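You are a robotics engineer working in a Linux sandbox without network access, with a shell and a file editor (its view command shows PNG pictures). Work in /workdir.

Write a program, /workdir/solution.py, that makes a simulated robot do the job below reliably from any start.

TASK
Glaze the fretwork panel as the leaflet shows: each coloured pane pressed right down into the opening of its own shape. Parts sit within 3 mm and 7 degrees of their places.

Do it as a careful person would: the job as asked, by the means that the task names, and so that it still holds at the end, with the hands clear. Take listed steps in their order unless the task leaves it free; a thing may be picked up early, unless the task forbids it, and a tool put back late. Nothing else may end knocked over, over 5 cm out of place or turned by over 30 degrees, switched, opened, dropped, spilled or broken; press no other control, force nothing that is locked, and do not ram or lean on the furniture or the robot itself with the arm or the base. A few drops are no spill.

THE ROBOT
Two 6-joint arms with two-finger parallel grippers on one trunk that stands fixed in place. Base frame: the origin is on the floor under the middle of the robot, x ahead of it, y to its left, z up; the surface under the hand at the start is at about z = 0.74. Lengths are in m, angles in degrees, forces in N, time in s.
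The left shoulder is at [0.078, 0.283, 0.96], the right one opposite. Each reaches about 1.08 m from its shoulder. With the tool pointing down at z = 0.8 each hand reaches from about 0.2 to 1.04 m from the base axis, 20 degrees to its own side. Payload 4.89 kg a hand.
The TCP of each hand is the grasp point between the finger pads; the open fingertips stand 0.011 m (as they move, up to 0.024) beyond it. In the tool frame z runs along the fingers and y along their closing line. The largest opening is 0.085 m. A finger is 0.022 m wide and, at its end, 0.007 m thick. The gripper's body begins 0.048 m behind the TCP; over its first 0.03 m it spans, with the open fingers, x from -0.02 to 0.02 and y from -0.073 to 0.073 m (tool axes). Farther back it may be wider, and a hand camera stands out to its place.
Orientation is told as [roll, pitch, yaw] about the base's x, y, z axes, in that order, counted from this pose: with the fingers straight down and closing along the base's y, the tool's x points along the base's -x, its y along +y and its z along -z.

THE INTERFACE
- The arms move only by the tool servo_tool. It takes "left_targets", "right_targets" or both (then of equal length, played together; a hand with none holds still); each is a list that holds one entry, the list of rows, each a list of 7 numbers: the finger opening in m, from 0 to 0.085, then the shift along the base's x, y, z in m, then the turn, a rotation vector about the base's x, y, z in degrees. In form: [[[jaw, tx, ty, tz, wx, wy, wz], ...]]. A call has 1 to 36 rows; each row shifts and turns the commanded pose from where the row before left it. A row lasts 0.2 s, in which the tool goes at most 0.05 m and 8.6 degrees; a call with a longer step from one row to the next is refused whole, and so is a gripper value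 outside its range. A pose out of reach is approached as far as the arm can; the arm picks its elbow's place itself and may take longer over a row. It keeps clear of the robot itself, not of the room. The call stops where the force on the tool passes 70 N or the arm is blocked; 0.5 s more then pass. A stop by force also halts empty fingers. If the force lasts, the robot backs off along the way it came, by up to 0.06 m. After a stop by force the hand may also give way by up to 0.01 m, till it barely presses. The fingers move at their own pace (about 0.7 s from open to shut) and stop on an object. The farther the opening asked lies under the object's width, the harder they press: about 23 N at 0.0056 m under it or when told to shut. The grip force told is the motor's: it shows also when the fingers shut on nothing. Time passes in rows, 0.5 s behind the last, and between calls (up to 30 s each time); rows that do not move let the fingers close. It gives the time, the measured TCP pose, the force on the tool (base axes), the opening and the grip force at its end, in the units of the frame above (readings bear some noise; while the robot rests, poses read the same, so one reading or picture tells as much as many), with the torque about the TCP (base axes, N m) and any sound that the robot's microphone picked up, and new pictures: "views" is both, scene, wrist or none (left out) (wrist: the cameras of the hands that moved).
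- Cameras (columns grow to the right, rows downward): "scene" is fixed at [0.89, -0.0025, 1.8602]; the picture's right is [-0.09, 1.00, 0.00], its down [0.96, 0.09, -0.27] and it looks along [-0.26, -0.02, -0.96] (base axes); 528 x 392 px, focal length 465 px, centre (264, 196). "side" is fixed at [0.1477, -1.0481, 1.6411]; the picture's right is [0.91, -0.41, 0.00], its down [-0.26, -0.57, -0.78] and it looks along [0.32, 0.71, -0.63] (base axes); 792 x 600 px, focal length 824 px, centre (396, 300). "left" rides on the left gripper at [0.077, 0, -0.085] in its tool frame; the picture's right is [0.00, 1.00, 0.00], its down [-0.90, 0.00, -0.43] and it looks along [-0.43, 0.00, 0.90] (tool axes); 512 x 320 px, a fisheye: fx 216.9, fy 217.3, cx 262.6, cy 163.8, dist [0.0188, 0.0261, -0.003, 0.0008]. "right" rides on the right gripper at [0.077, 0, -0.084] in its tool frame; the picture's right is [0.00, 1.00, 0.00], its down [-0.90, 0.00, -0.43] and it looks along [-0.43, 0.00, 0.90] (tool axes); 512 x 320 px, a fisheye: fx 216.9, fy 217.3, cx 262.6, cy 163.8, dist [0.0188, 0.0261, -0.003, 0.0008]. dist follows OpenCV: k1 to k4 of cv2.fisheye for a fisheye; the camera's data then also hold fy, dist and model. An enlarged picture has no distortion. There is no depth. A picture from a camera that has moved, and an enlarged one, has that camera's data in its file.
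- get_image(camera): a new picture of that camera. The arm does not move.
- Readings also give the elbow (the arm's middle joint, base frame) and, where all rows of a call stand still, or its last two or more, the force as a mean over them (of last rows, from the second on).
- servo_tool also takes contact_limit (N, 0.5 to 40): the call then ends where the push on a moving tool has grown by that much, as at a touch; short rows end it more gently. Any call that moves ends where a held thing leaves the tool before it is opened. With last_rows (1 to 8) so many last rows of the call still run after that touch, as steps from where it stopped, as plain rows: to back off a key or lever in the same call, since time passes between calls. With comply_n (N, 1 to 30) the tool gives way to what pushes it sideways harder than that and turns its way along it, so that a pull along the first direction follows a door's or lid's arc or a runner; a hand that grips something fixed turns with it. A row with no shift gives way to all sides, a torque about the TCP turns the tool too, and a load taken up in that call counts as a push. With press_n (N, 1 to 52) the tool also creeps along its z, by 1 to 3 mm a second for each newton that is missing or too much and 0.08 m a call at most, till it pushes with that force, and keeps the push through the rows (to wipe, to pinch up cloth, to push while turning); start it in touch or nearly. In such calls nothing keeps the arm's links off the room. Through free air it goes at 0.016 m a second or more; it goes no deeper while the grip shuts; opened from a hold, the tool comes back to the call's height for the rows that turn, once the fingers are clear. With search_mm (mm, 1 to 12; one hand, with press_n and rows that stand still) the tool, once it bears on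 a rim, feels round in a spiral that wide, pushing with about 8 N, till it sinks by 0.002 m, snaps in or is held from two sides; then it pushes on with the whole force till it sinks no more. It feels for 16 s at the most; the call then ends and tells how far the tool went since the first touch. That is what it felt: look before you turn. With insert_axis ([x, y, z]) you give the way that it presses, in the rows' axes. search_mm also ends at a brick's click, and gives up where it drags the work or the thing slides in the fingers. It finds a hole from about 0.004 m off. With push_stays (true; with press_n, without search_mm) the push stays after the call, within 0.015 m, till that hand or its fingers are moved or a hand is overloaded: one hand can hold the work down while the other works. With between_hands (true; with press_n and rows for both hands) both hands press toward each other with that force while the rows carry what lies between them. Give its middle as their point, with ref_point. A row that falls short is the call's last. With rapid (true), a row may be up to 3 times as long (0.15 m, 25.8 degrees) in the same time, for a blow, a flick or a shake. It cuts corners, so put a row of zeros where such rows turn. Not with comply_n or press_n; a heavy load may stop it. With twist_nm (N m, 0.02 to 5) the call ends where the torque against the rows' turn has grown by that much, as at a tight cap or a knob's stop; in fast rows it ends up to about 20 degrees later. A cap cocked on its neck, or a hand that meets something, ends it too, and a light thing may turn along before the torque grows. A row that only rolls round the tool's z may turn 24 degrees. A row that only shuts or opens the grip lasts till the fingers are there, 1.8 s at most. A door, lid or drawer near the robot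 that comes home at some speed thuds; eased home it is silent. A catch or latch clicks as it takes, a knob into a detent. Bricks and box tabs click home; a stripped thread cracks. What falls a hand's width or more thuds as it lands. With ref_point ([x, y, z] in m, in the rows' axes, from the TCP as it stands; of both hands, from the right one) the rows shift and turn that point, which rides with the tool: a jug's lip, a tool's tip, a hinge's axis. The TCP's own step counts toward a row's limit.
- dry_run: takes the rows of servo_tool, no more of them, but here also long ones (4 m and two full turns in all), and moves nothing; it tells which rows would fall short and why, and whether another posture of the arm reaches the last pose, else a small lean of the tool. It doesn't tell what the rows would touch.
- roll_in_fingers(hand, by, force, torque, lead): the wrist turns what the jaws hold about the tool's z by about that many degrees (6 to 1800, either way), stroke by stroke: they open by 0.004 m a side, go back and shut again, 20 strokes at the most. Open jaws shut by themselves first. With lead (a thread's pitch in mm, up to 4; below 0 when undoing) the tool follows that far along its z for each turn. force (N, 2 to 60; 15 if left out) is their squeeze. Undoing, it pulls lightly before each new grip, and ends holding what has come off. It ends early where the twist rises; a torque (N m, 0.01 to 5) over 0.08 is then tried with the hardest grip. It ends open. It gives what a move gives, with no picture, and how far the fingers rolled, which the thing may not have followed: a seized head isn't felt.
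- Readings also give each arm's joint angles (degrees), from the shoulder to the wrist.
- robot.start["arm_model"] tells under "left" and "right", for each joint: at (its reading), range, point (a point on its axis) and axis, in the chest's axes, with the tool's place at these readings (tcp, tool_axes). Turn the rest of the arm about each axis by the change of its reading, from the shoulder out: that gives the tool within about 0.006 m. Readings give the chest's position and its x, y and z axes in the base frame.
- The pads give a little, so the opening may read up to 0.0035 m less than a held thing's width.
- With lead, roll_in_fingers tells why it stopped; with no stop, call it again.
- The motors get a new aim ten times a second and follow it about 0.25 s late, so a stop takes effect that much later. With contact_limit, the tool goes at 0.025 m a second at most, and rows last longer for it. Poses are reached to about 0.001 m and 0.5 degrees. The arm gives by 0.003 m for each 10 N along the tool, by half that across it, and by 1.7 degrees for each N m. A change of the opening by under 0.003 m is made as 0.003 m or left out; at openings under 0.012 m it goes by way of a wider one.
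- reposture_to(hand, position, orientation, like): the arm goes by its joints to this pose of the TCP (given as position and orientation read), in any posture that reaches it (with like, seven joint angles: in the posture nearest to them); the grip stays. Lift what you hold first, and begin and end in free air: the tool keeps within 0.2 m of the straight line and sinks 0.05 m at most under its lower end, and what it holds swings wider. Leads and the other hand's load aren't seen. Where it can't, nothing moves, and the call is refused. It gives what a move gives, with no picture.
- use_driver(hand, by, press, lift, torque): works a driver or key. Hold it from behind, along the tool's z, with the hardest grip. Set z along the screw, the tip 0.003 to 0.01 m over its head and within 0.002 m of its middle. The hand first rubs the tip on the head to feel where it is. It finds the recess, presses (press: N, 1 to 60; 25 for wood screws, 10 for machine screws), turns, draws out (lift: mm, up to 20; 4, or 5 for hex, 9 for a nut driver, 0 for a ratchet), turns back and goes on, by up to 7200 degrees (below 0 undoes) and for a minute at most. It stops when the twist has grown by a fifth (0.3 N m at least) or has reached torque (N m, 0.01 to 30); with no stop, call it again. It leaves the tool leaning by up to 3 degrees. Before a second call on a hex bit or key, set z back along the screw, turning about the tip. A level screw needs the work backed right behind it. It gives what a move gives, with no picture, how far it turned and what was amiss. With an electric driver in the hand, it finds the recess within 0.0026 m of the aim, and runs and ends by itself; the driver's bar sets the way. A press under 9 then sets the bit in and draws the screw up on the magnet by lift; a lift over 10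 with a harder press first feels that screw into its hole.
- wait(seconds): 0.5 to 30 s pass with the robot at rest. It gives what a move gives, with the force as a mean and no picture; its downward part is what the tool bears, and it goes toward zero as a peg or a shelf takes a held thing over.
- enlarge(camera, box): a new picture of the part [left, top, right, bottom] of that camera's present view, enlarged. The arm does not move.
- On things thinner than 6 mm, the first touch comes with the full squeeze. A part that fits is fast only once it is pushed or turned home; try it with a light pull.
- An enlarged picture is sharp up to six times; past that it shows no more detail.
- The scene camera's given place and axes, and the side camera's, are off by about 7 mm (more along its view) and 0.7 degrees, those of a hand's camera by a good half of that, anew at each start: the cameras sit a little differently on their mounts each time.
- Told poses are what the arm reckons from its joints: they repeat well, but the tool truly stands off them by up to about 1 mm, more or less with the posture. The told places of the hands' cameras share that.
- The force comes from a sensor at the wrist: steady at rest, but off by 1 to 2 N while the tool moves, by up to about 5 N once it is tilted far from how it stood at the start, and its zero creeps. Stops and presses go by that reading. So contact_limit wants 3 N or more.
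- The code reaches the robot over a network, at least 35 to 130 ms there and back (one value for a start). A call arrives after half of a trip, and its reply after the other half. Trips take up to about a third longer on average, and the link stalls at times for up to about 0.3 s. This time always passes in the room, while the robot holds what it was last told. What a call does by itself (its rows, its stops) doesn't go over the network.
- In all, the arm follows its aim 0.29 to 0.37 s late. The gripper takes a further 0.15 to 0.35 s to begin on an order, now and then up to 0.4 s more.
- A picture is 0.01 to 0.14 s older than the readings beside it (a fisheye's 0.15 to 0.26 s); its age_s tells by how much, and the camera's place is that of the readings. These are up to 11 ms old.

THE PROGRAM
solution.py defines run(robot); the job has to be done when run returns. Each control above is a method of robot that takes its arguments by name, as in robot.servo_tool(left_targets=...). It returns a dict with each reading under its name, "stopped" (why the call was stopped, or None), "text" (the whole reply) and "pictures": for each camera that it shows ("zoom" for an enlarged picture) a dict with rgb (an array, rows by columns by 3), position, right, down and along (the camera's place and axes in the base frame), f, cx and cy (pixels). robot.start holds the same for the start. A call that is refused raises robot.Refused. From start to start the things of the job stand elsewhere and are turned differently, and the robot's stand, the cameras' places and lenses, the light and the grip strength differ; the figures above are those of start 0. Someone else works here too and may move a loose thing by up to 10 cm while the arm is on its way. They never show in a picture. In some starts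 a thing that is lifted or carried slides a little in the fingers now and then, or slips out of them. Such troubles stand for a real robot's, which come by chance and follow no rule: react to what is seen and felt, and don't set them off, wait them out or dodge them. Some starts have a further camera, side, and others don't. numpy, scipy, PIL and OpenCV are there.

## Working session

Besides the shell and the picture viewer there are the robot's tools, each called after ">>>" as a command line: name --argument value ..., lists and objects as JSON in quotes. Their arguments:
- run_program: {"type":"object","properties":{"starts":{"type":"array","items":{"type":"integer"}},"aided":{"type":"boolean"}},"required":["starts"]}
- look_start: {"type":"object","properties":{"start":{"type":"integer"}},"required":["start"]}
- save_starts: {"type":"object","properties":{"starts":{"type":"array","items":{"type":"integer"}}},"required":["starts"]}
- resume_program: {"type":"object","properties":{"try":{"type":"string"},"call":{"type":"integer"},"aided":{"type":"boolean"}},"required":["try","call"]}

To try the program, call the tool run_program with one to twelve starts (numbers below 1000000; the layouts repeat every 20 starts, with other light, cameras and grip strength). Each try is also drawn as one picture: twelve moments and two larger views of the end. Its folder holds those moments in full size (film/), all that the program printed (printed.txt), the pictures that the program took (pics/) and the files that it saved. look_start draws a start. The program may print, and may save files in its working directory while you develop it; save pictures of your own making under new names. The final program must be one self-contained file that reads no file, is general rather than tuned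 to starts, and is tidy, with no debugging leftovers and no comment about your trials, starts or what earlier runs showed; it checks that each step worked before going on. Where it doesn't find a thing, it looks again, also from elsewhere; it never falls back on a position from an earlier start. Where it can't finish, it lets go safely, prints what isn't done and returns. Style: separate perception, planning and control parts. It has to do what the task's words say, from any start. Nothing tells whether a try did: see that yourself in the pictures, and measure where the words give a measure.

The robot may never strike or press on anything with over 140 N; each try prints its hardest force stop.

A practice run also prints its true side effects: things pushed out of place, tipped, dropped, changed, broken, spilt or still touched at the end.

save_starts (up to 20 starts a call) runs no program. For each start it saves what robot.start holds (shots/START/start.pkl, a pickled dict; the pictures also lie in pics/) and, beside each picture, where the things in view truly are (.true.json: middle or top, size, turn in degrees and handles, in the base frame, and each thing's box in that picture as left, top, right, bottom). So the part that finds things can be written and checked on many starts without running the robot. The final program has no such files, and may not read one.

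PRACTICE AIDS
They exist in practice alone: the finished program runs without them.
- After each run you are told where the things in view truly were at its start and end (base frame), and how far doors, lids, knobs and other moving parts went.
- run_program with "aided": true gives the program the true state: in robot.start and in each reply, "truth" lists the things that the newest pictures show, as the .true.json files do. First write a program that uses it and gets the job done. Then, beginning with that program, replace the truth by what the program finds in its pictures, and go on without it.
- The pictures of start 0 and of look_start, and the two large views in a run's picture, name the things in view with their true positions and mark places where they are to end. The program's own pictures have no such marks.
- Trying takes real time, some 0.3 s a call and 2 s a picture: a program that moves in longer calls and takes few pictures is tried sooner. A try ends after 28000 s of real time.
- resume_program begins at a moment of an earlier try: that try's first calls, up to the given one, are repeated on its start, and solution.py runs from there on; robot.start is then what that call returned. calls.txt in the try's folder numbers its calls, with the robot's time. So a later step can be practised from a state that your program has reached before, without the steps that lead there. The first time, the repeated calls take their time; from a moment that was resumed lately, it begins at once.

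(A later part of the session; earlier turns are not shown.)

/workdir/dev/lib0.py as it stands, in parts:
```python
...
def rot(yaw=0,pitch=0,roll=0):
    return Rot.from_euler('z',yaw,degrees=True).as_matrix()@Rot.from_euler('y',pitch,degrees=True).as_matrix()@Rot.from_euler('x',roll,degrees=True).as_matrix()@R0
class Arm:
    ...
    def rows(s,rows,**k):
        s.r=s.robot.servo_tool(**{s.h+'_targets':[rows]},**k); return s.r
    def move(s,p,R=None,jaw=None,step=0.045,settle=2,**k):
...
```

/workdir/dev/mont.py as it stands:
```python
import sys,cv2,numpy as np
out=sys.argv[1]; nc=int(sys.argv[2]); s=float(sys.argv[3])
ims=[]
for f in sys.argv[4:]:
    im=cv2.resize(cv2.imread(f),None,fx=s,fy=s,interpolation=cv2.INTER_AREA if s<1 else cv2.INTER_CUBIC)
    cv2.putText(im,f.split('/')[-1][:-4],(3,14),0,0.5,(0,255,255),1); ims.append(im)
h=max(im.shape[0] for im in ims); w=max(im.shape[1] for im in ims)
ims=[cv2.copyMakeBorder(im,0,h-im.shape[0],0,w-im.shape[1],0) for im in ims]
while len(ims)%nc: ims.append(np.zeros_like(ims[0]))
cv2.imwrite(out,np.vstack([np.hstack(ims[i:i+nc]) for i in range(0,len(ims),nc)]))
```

```bash
cd /workdir/runs/004_start8; grep -v "512, 3" printed.txt | cut -c1-190 | head -32; grep "512, 3" printed.txt | sed 's/np.float64//g' | cut -c1-150; python3 ../../dev/mont.py ../../dev/m.png 3 1 rim0.png rim1.png p0_0.png p1_90.png p2_170.png open.png held0.png held1.png side2.png
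```

```text
move [0.45 0.5  1.05] t 1.9 [0.4498, 0.5, 1.0498] [-0.1, 0.0, 0.0] F [0.8, -0.1, -0.6] gap 0.0851 0.0 [-31.3, -14.8, 0.0, 116.4, 101.5, 90.0, -31.3] None []
move [0.56 0.   0.82] t 4.5 [0.5597, -0.0004, 0.8199] [0.0, -0.1, 0.1] F [0.0, 0.0, 0.0] gap 0.0851 0.1 [28.2, 33.9, 0.0, 95.9, 129.9, 90.0, 28.1] None []
move [0.56 0.   0.86] t 5.8 [0.5599, 0.0005, 0.8599] [0.0, -0.1, 0.1] F [-0.2, -0.2, -0.7] gap 0.0851 0.1 [28.2, 30.7, 0.0, 94.1, 124.9, 90.0, 28.2] None []
move [ 0.554 -0.255  0.83 ] t 8.4 [0.5547, -0.2549, 0.8301] [-0.2, 0.3, -0.4] F [0.2, 0.7, 0.1] gap 0.0851 0.1 [3.6, 19.3, 0.0, 118.1, 137.0, 90.2, 4.0] None []
move [ 0.524 -0.225  0.83 ] t 12.3 [0.5229, -0.2257, 0.8303] [0.2, 0.0, 90.0] F [0.5, -0.2, 0.0] gap 0.0851 0.1 [7.3, 17.1, 0.0, 121.4, 138.3, 89.9, -82.7] None []
move [ 0.4945 -0.2498  0.83  ] t 16.0 [0.4947, -0.2493, 0.83] [0.0, 0.0, 169.9] F [0.3, 0.4, 0.1] gap 0.0851 0.1 [4.8, 13.2, 0.0, 127.1, 140.3, 90.0, -165.2] None []
move [ 0.663 -0.256  0.83 ] t 21.9 [0.664, -0.2558, 0.8294] [0.1, 0.0, 0.2] F [-0.4, 0.0, 0.2] gap 0.0851 0.0 [2.8, 30.3, 0.0, 100.4, 130.6, 89.9, 2.6] None []
move [ 0.633 -0.226  0.83 ] t 25.8 [0.6328, -0.2259, 0.8296] [-0.1, 0.1, 89.9] F [0.3, -0.4, -0.2] gap 0.0851 0.1 [5.9, 28.0, 0.0, 104.3, 132.3, 90.1, -84.0] None []
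move [ 0.6035 -0.2508  0.83  ] t 29.7 [0.6035, -0.2516, 0.83] [-0.2, 0.1, 169.9] F [0.3, 0.0, -0.2] gap 0.0851 0.1 [3.5, 24.2, 0.0, 110.6, 134.9, 89.8, -166.3] None []
move [ 0.649 -0.162  0.83 ] t 35.5 [0.6492, -0.1612, 0.8302] [0.0, 0.0, 0.2] F [0.0, -0.4, 0.1] gap 0.0851 0.0 [11.7, 32.1, 0.0, 97.1, 129.3, 90.0, 11.5] None []
move [ 0.619 -0.132  0.83 ] t 39.5 [0.6193, -0.1324, 0.8297] [-0.1, 0.0, 89.8] F [0.3, -0.6, -0.1] gap 0.0851 0.0 [14.9, 30.5, 0.0, 100.0, 130.6, 90.0, -74.9] None []
move [ 0.5895 -0.1568  0.83  ] t 43.1 [0.5896, -0.1562, 0.8299] [0.1, -0.1, 170.2] F [0.2, 0.1, 0.0] gap 0.0851 0.1 [13.4, 26.6, 0.0, 106.5, 133.0, 90.0, -156.8] None []
move [ 0.619 -0.162  0.83 ] t 45.8 [0.6191, -0.1621, 0.8299] [0.1, -0.2, 126.9] F [-0.5, -0.1, -0.2] gap 0.0851 0.1 [12.1, 29.2, 0.0, 102.2, 131.2, 89.8, -114.7] None []
still None t 46.9 [0.6192, -0.1621, 0.8299] [0.1, -0.2, 126.9] F [-0.5, 0.1, -0.1] gap 0.0851 0.0 [12.1, 29.2, 0.0, 102.2, 131.2, 89.8, -114.7] None []
still None t 47.9 [0.6192, -0.1621, 0.8299] [0.1, -0.2, 126.9] F [-0.6, 0.2, 0.0] gap 0.0851 0.1 [12.1, 29.2, 0.0, 102.2, 131.2, 89.8, -114.7] None []
still None t 48.9 [0.6192, -0.1621, 0.8299] [0.1, -0.2, 126.9] F [-0.5, 0.1, -0.2] gap 0.0851 0.1 [12.1, 29.2, 0.0, 102.2, 131.2, 89.8, -114.7] None []
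step 0.0003 None t 50.1 [0.6192, -0.1622, 0.8299] [0.1, -0.2, 127.4] F [-0.5, 0.0, -0.3] gap 0.0851 0.0 [12.1, 29.2, 0.0, 102.2, 131.2, 89.8, -115.2] None []
step 0.0003 None t 51.4 [0.6198, -0.1621, 0.8298] [0.1, -0.2, 127.4] F [-0.5, 0.2, -0.8] gap 0.0851 0.2 [12.1, 29.3, 0.0, 102.0, 131.1, 89.8, -115.3] None []
step -0.0003 None t 52.6 [0.619, -0.162, 0.8298] [0.1, -0.2, 127.4] F [0.1, 0.2, -0.3] gap 0.0851 0.1 [12.1, 29.2, 0.0, 102.2, 131.2, 89.8, -115.2] None []
step -0.0003 None t 53.8 [0.619, -0.1621, 0.8298] [0.1, -0.2, 126.9] F [-0.2, -0.1, -0.2] gap 0.0851 0.0 [12.1, 29.2, 0.0, 102.2, 131.2, 89.8, -114.7] None []
step 0.001 None t 55.0 [0.6201, -0.1621, 0.8299] [0.1, -0.2, 127.9] F [-0.1, -0.7, -0.1] gap 0.0851 0.2 [12.1, 29.3, 0.0, 102.0, 131.1, 89.8, -115.8] None []
step -0.001 None t 56.3 [0.619, -0.162, 0.8296] [0.1, -0.2, 126.9] F [0.0, -0.2, -0.4] gap 0.0851 0.1 [12.1, 29.2, 0.0, 102.2, 131.2, 89.8, -114.7] None []
move [ 0.619 -0.162  0.771] t 59.6 [0.6188, -0.1631, 0.7712] [0.1, -0.2, 126.9] F [-0.3, 0.0, 0.3] gap 0.0851 0.0 [12.1, 34.8, 0.0, 104.0, 138.7, 89.8, -114.8] None []
shut None t 61.7 [0.6188, -0.163, 0.7715] [0.1, -0.3, 126.9] F [-0.2, 0.2, 0.3] gap 0.071 34.6 [12.0, 34.8, 0.0, 104.0, 138.5, 89.8, -114.8] None []
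shut None t 62.7 [0.6188, -0.163, 0.7715] [0.1, -0.3, 126.9] F [-0.3, -0.2, 0.4] gap 0.071 34.8 [12.0, 34.8, 0.0, 104.0, 138.5, 89.8, -114.8] None []
move [ 0.619 -0.162  0.83 ] t 64.6 [0.6196, -0.1616, 0.8297] [0.1, -0.3, 126.9] F [-0.5, -0.2, -1.4] gap 0.071 34.9 [12.1, 29.3, 0.0, 102.0, 131.1, 89.8, -114.7] None []
side [350, 330, 600, 520] 2602.9 146.5 -94.7 (600, 792, 3)
move [ 0.619 -0.162  0.775] t 66.3 [0.6182, -0.1619, 0.7753] [0.1, -0.3, 126.9] F [0.2, -0.3, -0.1] gap 0.071 35.0 [12.2, 34.4, 0.0, 103.9, 138.1, 89.8, -114.7] None []
move [ 0.619 -0.162  0.76 ] t 67.4 [0.6191, -0.1619, 0.7718] [0.1, -0.3, 126.9] F [0.3, 0.0, 0.4] gap 0.071 34.7 [12.1, 34.9, 0.0, 103.8, 138.5, 89.8, -114.7] stopped in row 1 (right hand): 
still None t 68.4 [0.619, -0.1619, 0.7718] [0.1, -0.3, 126.9] F [-0.3, -0.1, 0.5] gap 0.071 34.8 [12.1, 34.9, 0.0, 103.8, 138.5, 89.8, -114.7] None []
open None t 69.2 [0.6191, -0.1619, 0.7718] [0.1, -0.3, 126.9] F [-0.2, 0.1, 0.3] gap 0.071 34.3 [12.1, 34.9, 0.0, 103.8, 138.5, 89.8, -114.7] None []
move [ 0.619 -0.162  0.83 ] t 70.6 [0.6187, -0.1618, 0.8295] [0.1, -0.3, 126.9] F [0.0, -0.4, -1.0] gap 0.071 34.6 [12.1, 29.2, 0.0, 102.1, 131.1, 89.8, -114.7] None []
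rim0 [(198.0378302576115), (79.2216236246511), (328.44801074346867), (209.6318041105083)] 789.6 254.3 336.7 (512, 512, 3)
rim1 [(242.54404222059128), (149.61994561899155), (283.77825056255057), (190.85415396095084)] 1910.0 256.9 205.2 (512, 512, 3)
p0_0 [(190.83027693731646), (57.16189380544459), (334.23456169499883), (200.56617856312698)] 686.8 258.0 385.7 (512, 512, 3)
p0_90 [(189.2568145560383), (58.54423846150783), (332.3823622479831), (201.66978615345263)] 693.1 263.9 383.2 (512, 512, 3)
p0_170 [(191.46652660807823), (57.7810117317575), (334.97389055427095), (201.2883756779502)] 691.5 256.2 384.8 (512, 512, 3)
p1_0 [(190.16349063626552), (56.16046870251647), (334.4524476075309), (200.4494256737819)] 685.7 258.0 387.4 (512, 512, 3)
p1_90 [(190.52639051340284), (57.594959548491886), (334.3526129340636), (201.4211819691526)] 686.8 258.0 384.1 (512, 512, 3)
p1_170 [(190.1300680529102), (58.00600684842375), (333.55249669355413), (201.42843548906774)] 693.1 259.9 383.2 (512, 512, 3)
p2_0 [(189.97635789508314), (57.300261902822896), (333.4045471041056), (200.7284511118453)] 686.8 261.8 385.9 (512, 512, 3)
p2_90 [(191.18077255578004), (58.10424213271956), (334.8771753791113), (201.8006449560508)] 692.5 256.2 382.8 (512, 512, 3)
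p2_170 [(191.51565068737966), (57.43995209280847), (335.2075568538552), (201.13185825928394)] 686.8 254.5 383.9 (512, 512, 3)
open [(150.2559898010769), (98.88298743012592), (372.0266551422793), (320.6536527713283)] 380.7 260.2 140.4 (512, 512, 3)
held0 [(167.54557955633067), (115.60705953899969), (354.94570813402066), (303.0071881166897)] 484.6 262.4 124.0 (512, 512, 3)
held1 [(169.33990587051517), (114.82190175086917), (358.25650529186805), (303.7385011722221)] 478.8 253.0 126.8 (512, 512, 3)
```

View /workdir/dev/m.png

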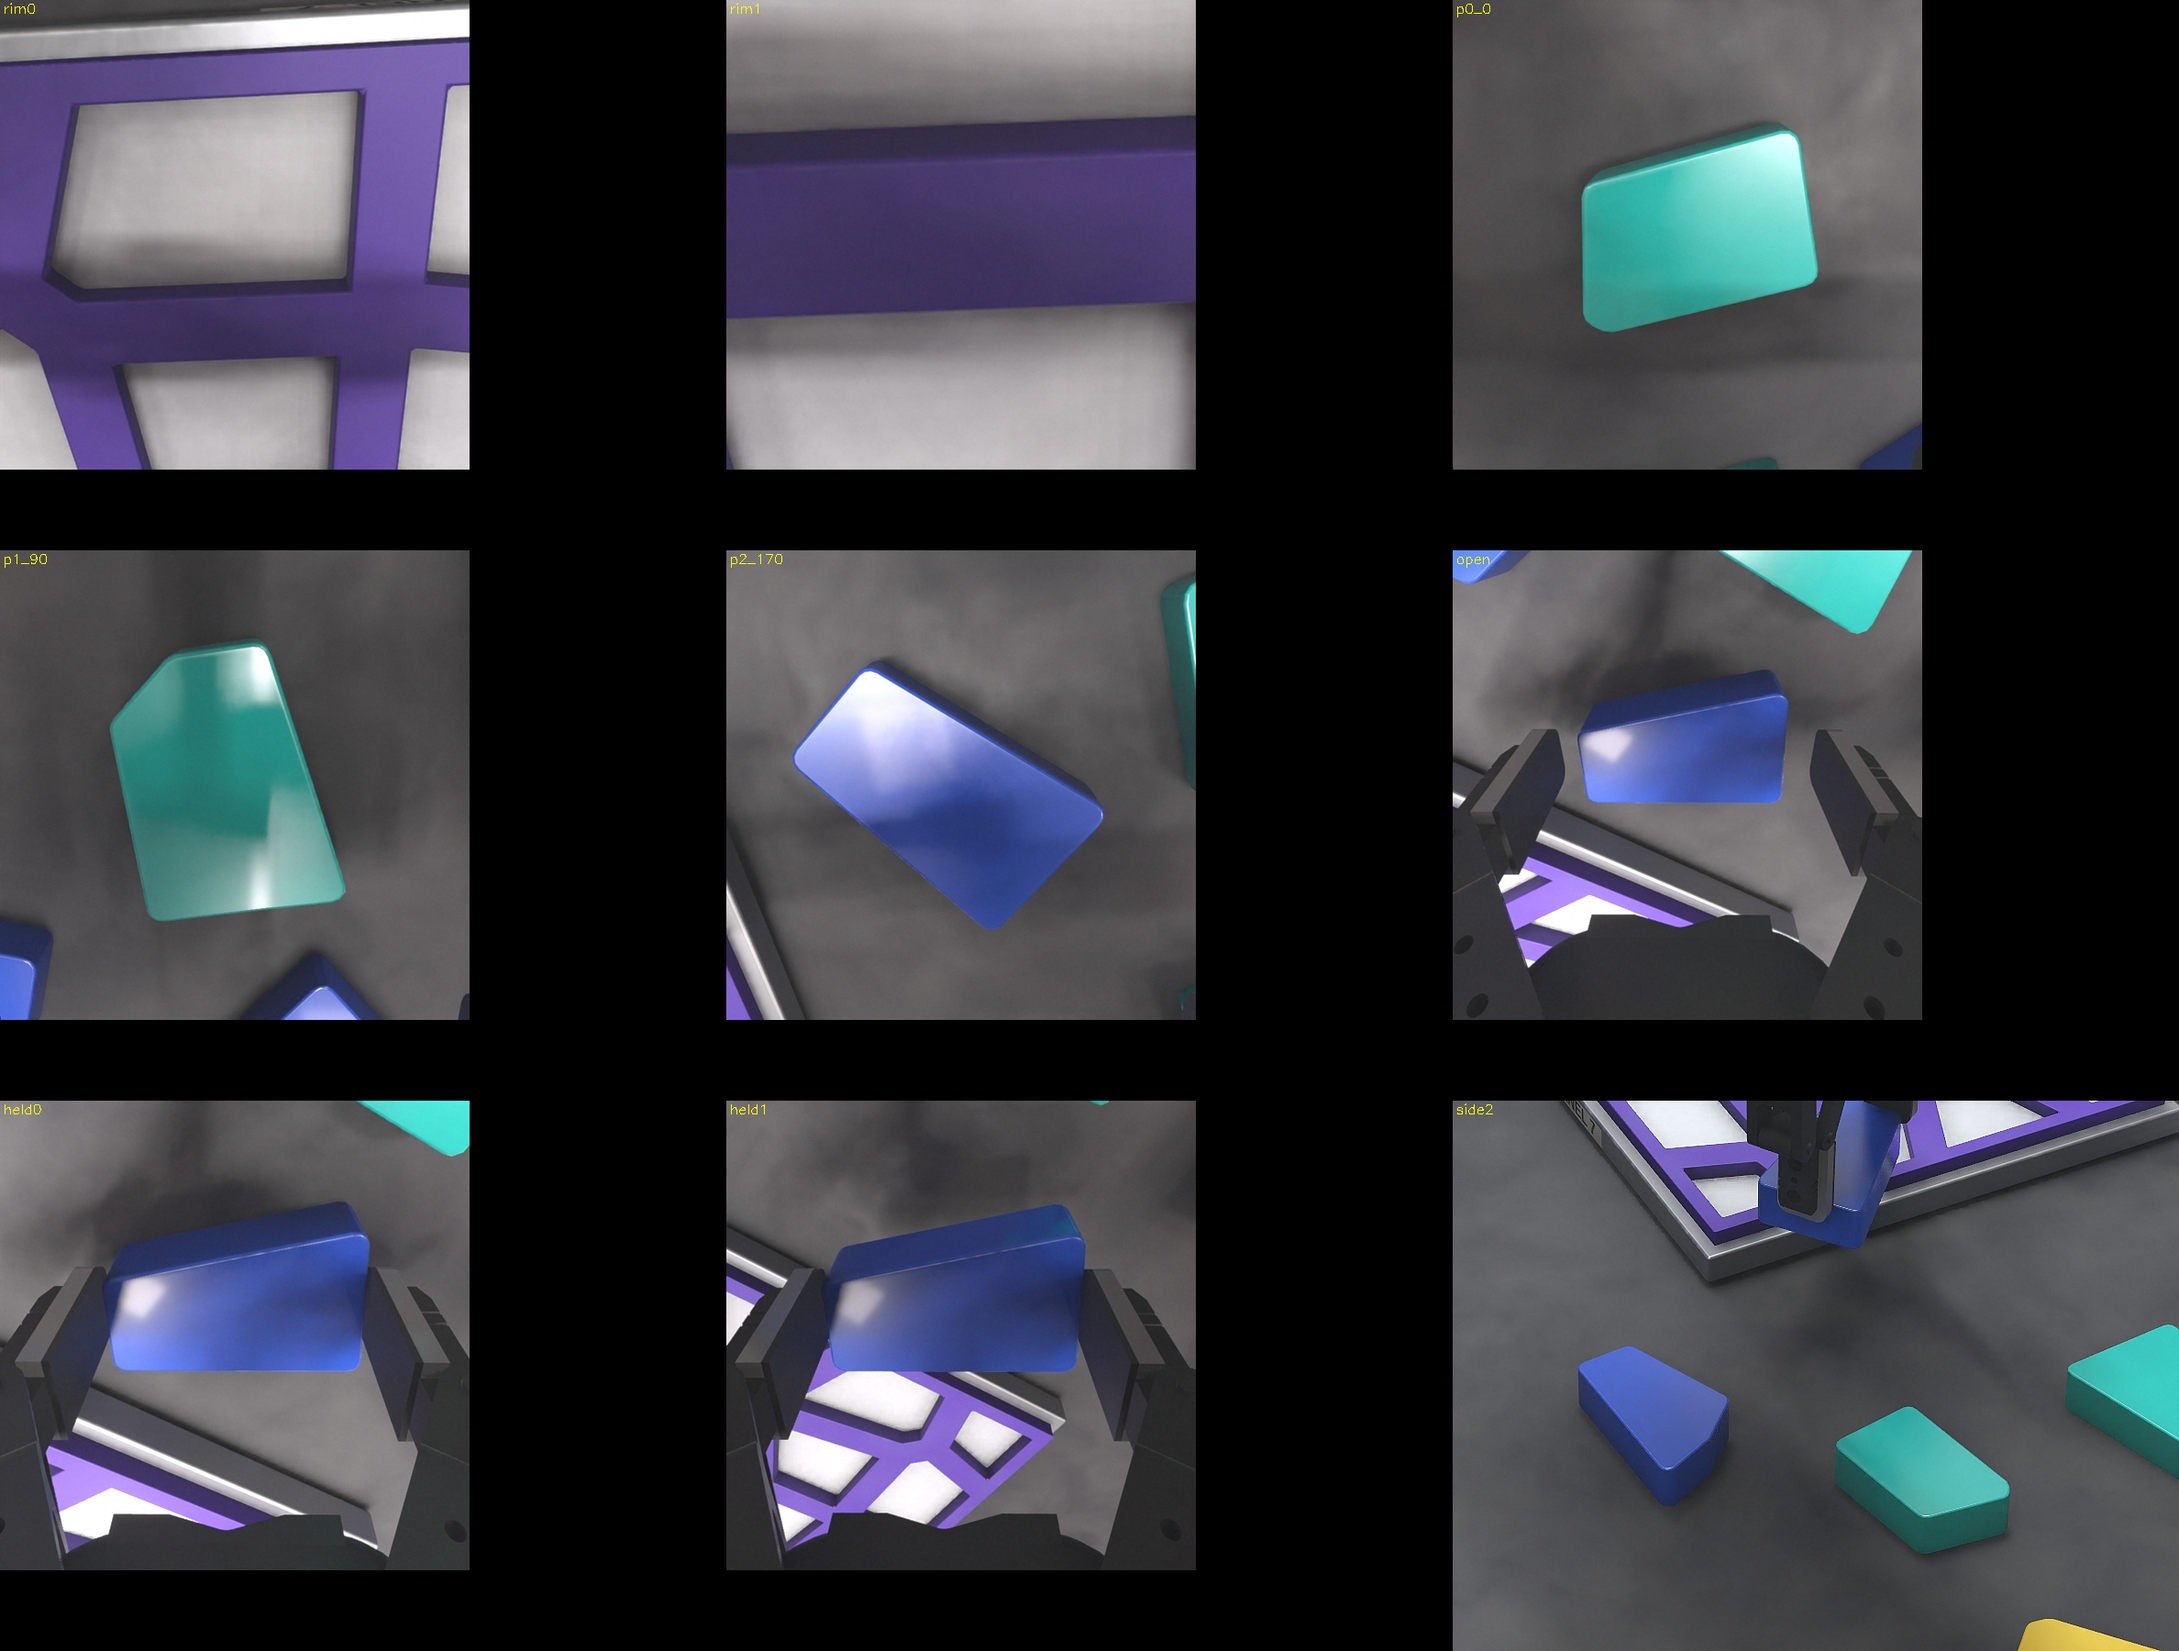

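```bash
cd /workdir; cat dev/lib0.py > solution.py; cat >> solution.py <<'EOF'
def run(robot):
    L=Arm(robot,'left'); A=Arm(robot,'right')
    L.move([0.45,0.5,1.05])
    A.r=L.r
    A.move([0.75,0.0,0.85],rot(0),settle=4)
    p0=np.array(A.r['right_position']); c=np.zeros(6)
    def step(d,z=1,n=1):
        d=np.array(d,float); c[:]+=d
        A.rows([[0.085,*(d[:3]/1000/n),*(d[3:]/n)]]*n+[[0.085,0,0,0,0,0,0]]*z)
        print(np.round(c,2),np.round((np.array(A.r['right_position'])-p0)*1000,1),A.r['right_orientation'],A.r['right_joint angles'],A.r['time'])
    for ax,s in ((1,0.25),(0,0.25),(2,0.25),(5,0.1)):
        print('axis',ax)
        for sg in (1,-1):
            for i in range(12):
                d=np.zeros(6); d[ax]=s*sg; step(d)
    print('out and back')
    for k in range(8):
        step([0,0,10,0,0,0]); step([0,0,-10,0,0,0])
    print('slow')
    for k in range(6):
        step([0,0,-2,0,0,0],n=4)
EOF
```

```text
(no output)
```

>>> run_program --starts '[8]' --aided true

```text
start 8: the program ran to its end; ended at 130 s after 120 calls; force stops 0; side effects: none; picture: runs/005_start8/film.png
truly, at the start (base frame, m): fretwork panel middle [0.614, 0.056, 0.752], turned -87.0 degrees; blue pane middle [0.619, -0.162, 0.75], turned -143.0 degrees; yellow pane middle [0.733, -0.299, 0.75], turned -73.0 degrees; teal pane middle [0.524, -0.255, 0.75], turned -76.0 degrees; pink pane middle [0.412, 0.267, 0.75], turned -108.0 degrees; teal pane middle [0.633, -0.256, 0.75], turned -83.0 degrees; pink pane middle [0.468, 0.502, 0.75], turned -69.0 degrees; blue pane middle [0.718, -0.188, 0.75], turned -13.0 degrees; yellow pane middle [0.531, -0.374, 0.75], turned -145.0 degrees; yellow pane middle [0.511, 0.287, 0.75], turned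 -69.0 degrees; blue pane middle [0.633, 0.377, 0.75], turned -69.0 degrees; pink pane middle [0.728, 0.366, 0.75], turned -131.0 degrees; teal pane middle [0.722, 0.266, 0.75], turned -75.0 degrees; pink pane middle [0.642, -0.354, 0.75], turned -1.0 degrees; teal pane middle [0.681, 0.475, 0.75], turned 100.0 degrees; yellow pane middle [0.62, 0.273, 0.75], turned -111.0 degrees
truly, at the end (base frame, m): fretwork panel middle [0.614, 0.056, 0.752], turned -87.0 degrees; blue pane middle [0.619, -0.162, 0.75], turned -143.0 degrees; yellow pane middle [0.733, -0.299, 0.75], turned -73.0 degrees; teal pane middle [0.524, -0.255, 0.75], turned -76.0 degrees; pink pane middle [0.412, 0.267, 0.75], turned -108.0 degrees; teal pane middle [0.633, -0.256, 0.75], turned -83.0 degrees; pink pane middle [0.468, 0.502, 0.75], turned -69.0 degrees; blue pane middle [0.718, -0.188, 0.75], turned -13.0 degrees; yellow pane middle [0.531, -0.374, 0.75], turned -145.0 degrees; yellow pane middle [0.511, 0.287, 0.75], turned -69.0 degrees; blue pane middle [0.633, 0.377, 0.75], turned -69.0 degrees; pink pane middle [0.728, 0.366, 0.75], turned -131.0 degrees; teal pane middle [0.722, 0.266, 0.75], turned -75.0 degrees; pink pane middle [0.642, -0.354, 0.75], turned -1.0 degrees; teal pane middle [0.681, 0.475, 0.75], turned 100.0 degrees; yellow pane middle [0.62, 0.273, 0.75], turned -111.0 degrees
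, 21.7] 102.2
[0. 0. 0. 0. 0. 0.] [ 0.  -0.7  0.5] [0.0, -0.1, 0.1] [21.8, 50.7, 0.0, 59.8, 110.6, 90.0, 21.7] 103.3
out and back
[ 0.  0. 10.  0.  0.  0.] [-0.2 -0.5 10.2] [0.0, -0.1, 0.1] [21.8, 50.2, 0.0, 59.3, 109.6, 90.0, 21.7] 104.3
[0. 0. 0. 0. 0. 0.] [ 0.  -0.4  0.8] [0.0, -0.1, 0.1] [21.8, 50.7, 0.0, 59.8, 110.6, 90.0, 21.7] 105.3
[ 0.  0. 10.  0.  0.  0.] [ 0.1 -0.6 10.8] [0.0, -0.1, 0.1] [21.8, 50.1, 0.0, 59.3, 109.5, 90.0, 21.7] 106.3
[0. 0. 0. 0. 0. 0.] [ 0.1 -0.5  0.9] [0.0, -0.1, 0.1] [21.8, 50.7, 0.0, 59.8, 110.6, 90.0, 21.7] 107.3
[ 0.  0. 10.  0.  0.  0.] [ 0.  -0.5 10.7] [0.0, -0.1, 0.1] [21.8, 50.1, 0.0, 59.3, 109.6, 90.0, 21.7] 108.4
[0. 0. 0. 0. 0. 0.] [ 0.  -0.4  0.9] [0.0, -0.1, 0.1] [21.8, 50.7, 0.0, 59.8, 110.6, 90.0, 21.7] 109.4
[ 0.  0. 10.  0.  0.  0.] [-0.2 -0.6 10. ] [0.0, -0.1, 0.1] [21.8, 50.2, 0.0, 59.3, 109.6, 90.0, 21.7] 110.4
[0. 0. 0. 0. 0. 0.] [ 0.2 -0.5  0.1] [0.0, -0.1, 0.1] [21.8, 50.7, 0.0, 59.8, 110.7, 90.0, 21.7] 111.4
[ 0.  0. 10.  0.  0.  0.] [ 0.  -0.3 10.3] [0.0, -0.1, 0.1] [21.8, 50.1, 0.0, 59.3, 109.6, 90.0, 21.7] 112.5
[0. 0. 0. 0. 0. 0.] [ 0.  -0.2  0.7] [0.0, -0.1, 0.1] [21.8, 50.7, 0.0, 59.9, 110.6, 90.0, 21.7] 113.5
[ 0.  0. 10.  0.  0.  0.] [-0.2 -0.4 10.5] [0.0, -0.1, 0.1] [21.8, 50.1, 0.0, 59.4, 109.6, 90.0, 21.7] 114.6
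[0. 0. 0. 0. 0. 0.] [-0.2 -0.5  0.9] [0.0, -0.1, 0.1] [21.8, 50.7, 0.0, 59.9, 110.6, 90.0, 21.7] 115.6
[ 0.  0. 10.  0.  0.  0.] [-0.3 -0.4 10.2] [0.0, -0.1, 0.1] [21.8, 50.1, 0.0, 59.4, 109.6, 90.0, 21.7] 116.6
[0. 0. 0. 0. 0. 0.] [ 0.  -0.2  0.1] [0.0, -0.1, 0.1] [21.8, 50.7, 0.0, 59.9, 110.7, 90.0, 21.7] 117.6
[ 0.  0. 10.  0.  0.  0.] [-0.2 -0.3 10.2] [0.0, -0.1, 0.1] [21.8, 50.1, 0.0, 59.4, 109.6, 90.0, 21.7] 118.7
[0. 0. 0. 0. 0. 0.] [-0.2 -0.1  0.6] [0.0, -0.1, 0.1] [21.8, 50.7, 0.0, 59.9, 110.7, 90.0, 21.7] 119.8
slow
[ 0.  0. -2.  0.  0.  0.] [ 0.  -0.2 -1.6] [0.0, -0.1, 0.1] [21.8, 50.8, 0.0, 60.0, 110.9, 90.0, 21.7] 121.4
[ 0.  0. -4.  0.  0.  0.] [-0.3 -0.1 -3.6] [0.0, -0.1, 0.1] [21.8, 50.9, 0.0, 60.1, 111.1, 90.0, 21.7] 123.0
[ 0.  0. -6.  0.  0.  0.] [-0.2 -0.3 -5.6] [0.0, -0.1, 0.1] [21.8, 51.0, 0.0, 60.2, 111.3, 90.0, 21.7] 124.7
[ 0.  0. -8.  0.  0.  0.] [-0.3 -0.3 -7.6] [0.0, -0.1, 0.1] [21.8, 51.1, 0.0, 60.3, 111.5, 90.0, 21.7] 126.3
[  0.   0. -10.   0.   0.   0.] [-0.2  0.  -9.7] [0.0, -0.1, 0.1] [21.8, 51.2, 0.0, 60.4, 111.7, 90.0, 21.7] 127.9
[  0.   0. -12.   0.   0.   0.] [ -0.3  -0.3 -11.6] [0.0, -0.1, 0.1] [21.8, 51.4, 0.0, 60.5, 111.9, 90.0, 21.7] 129.5
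```

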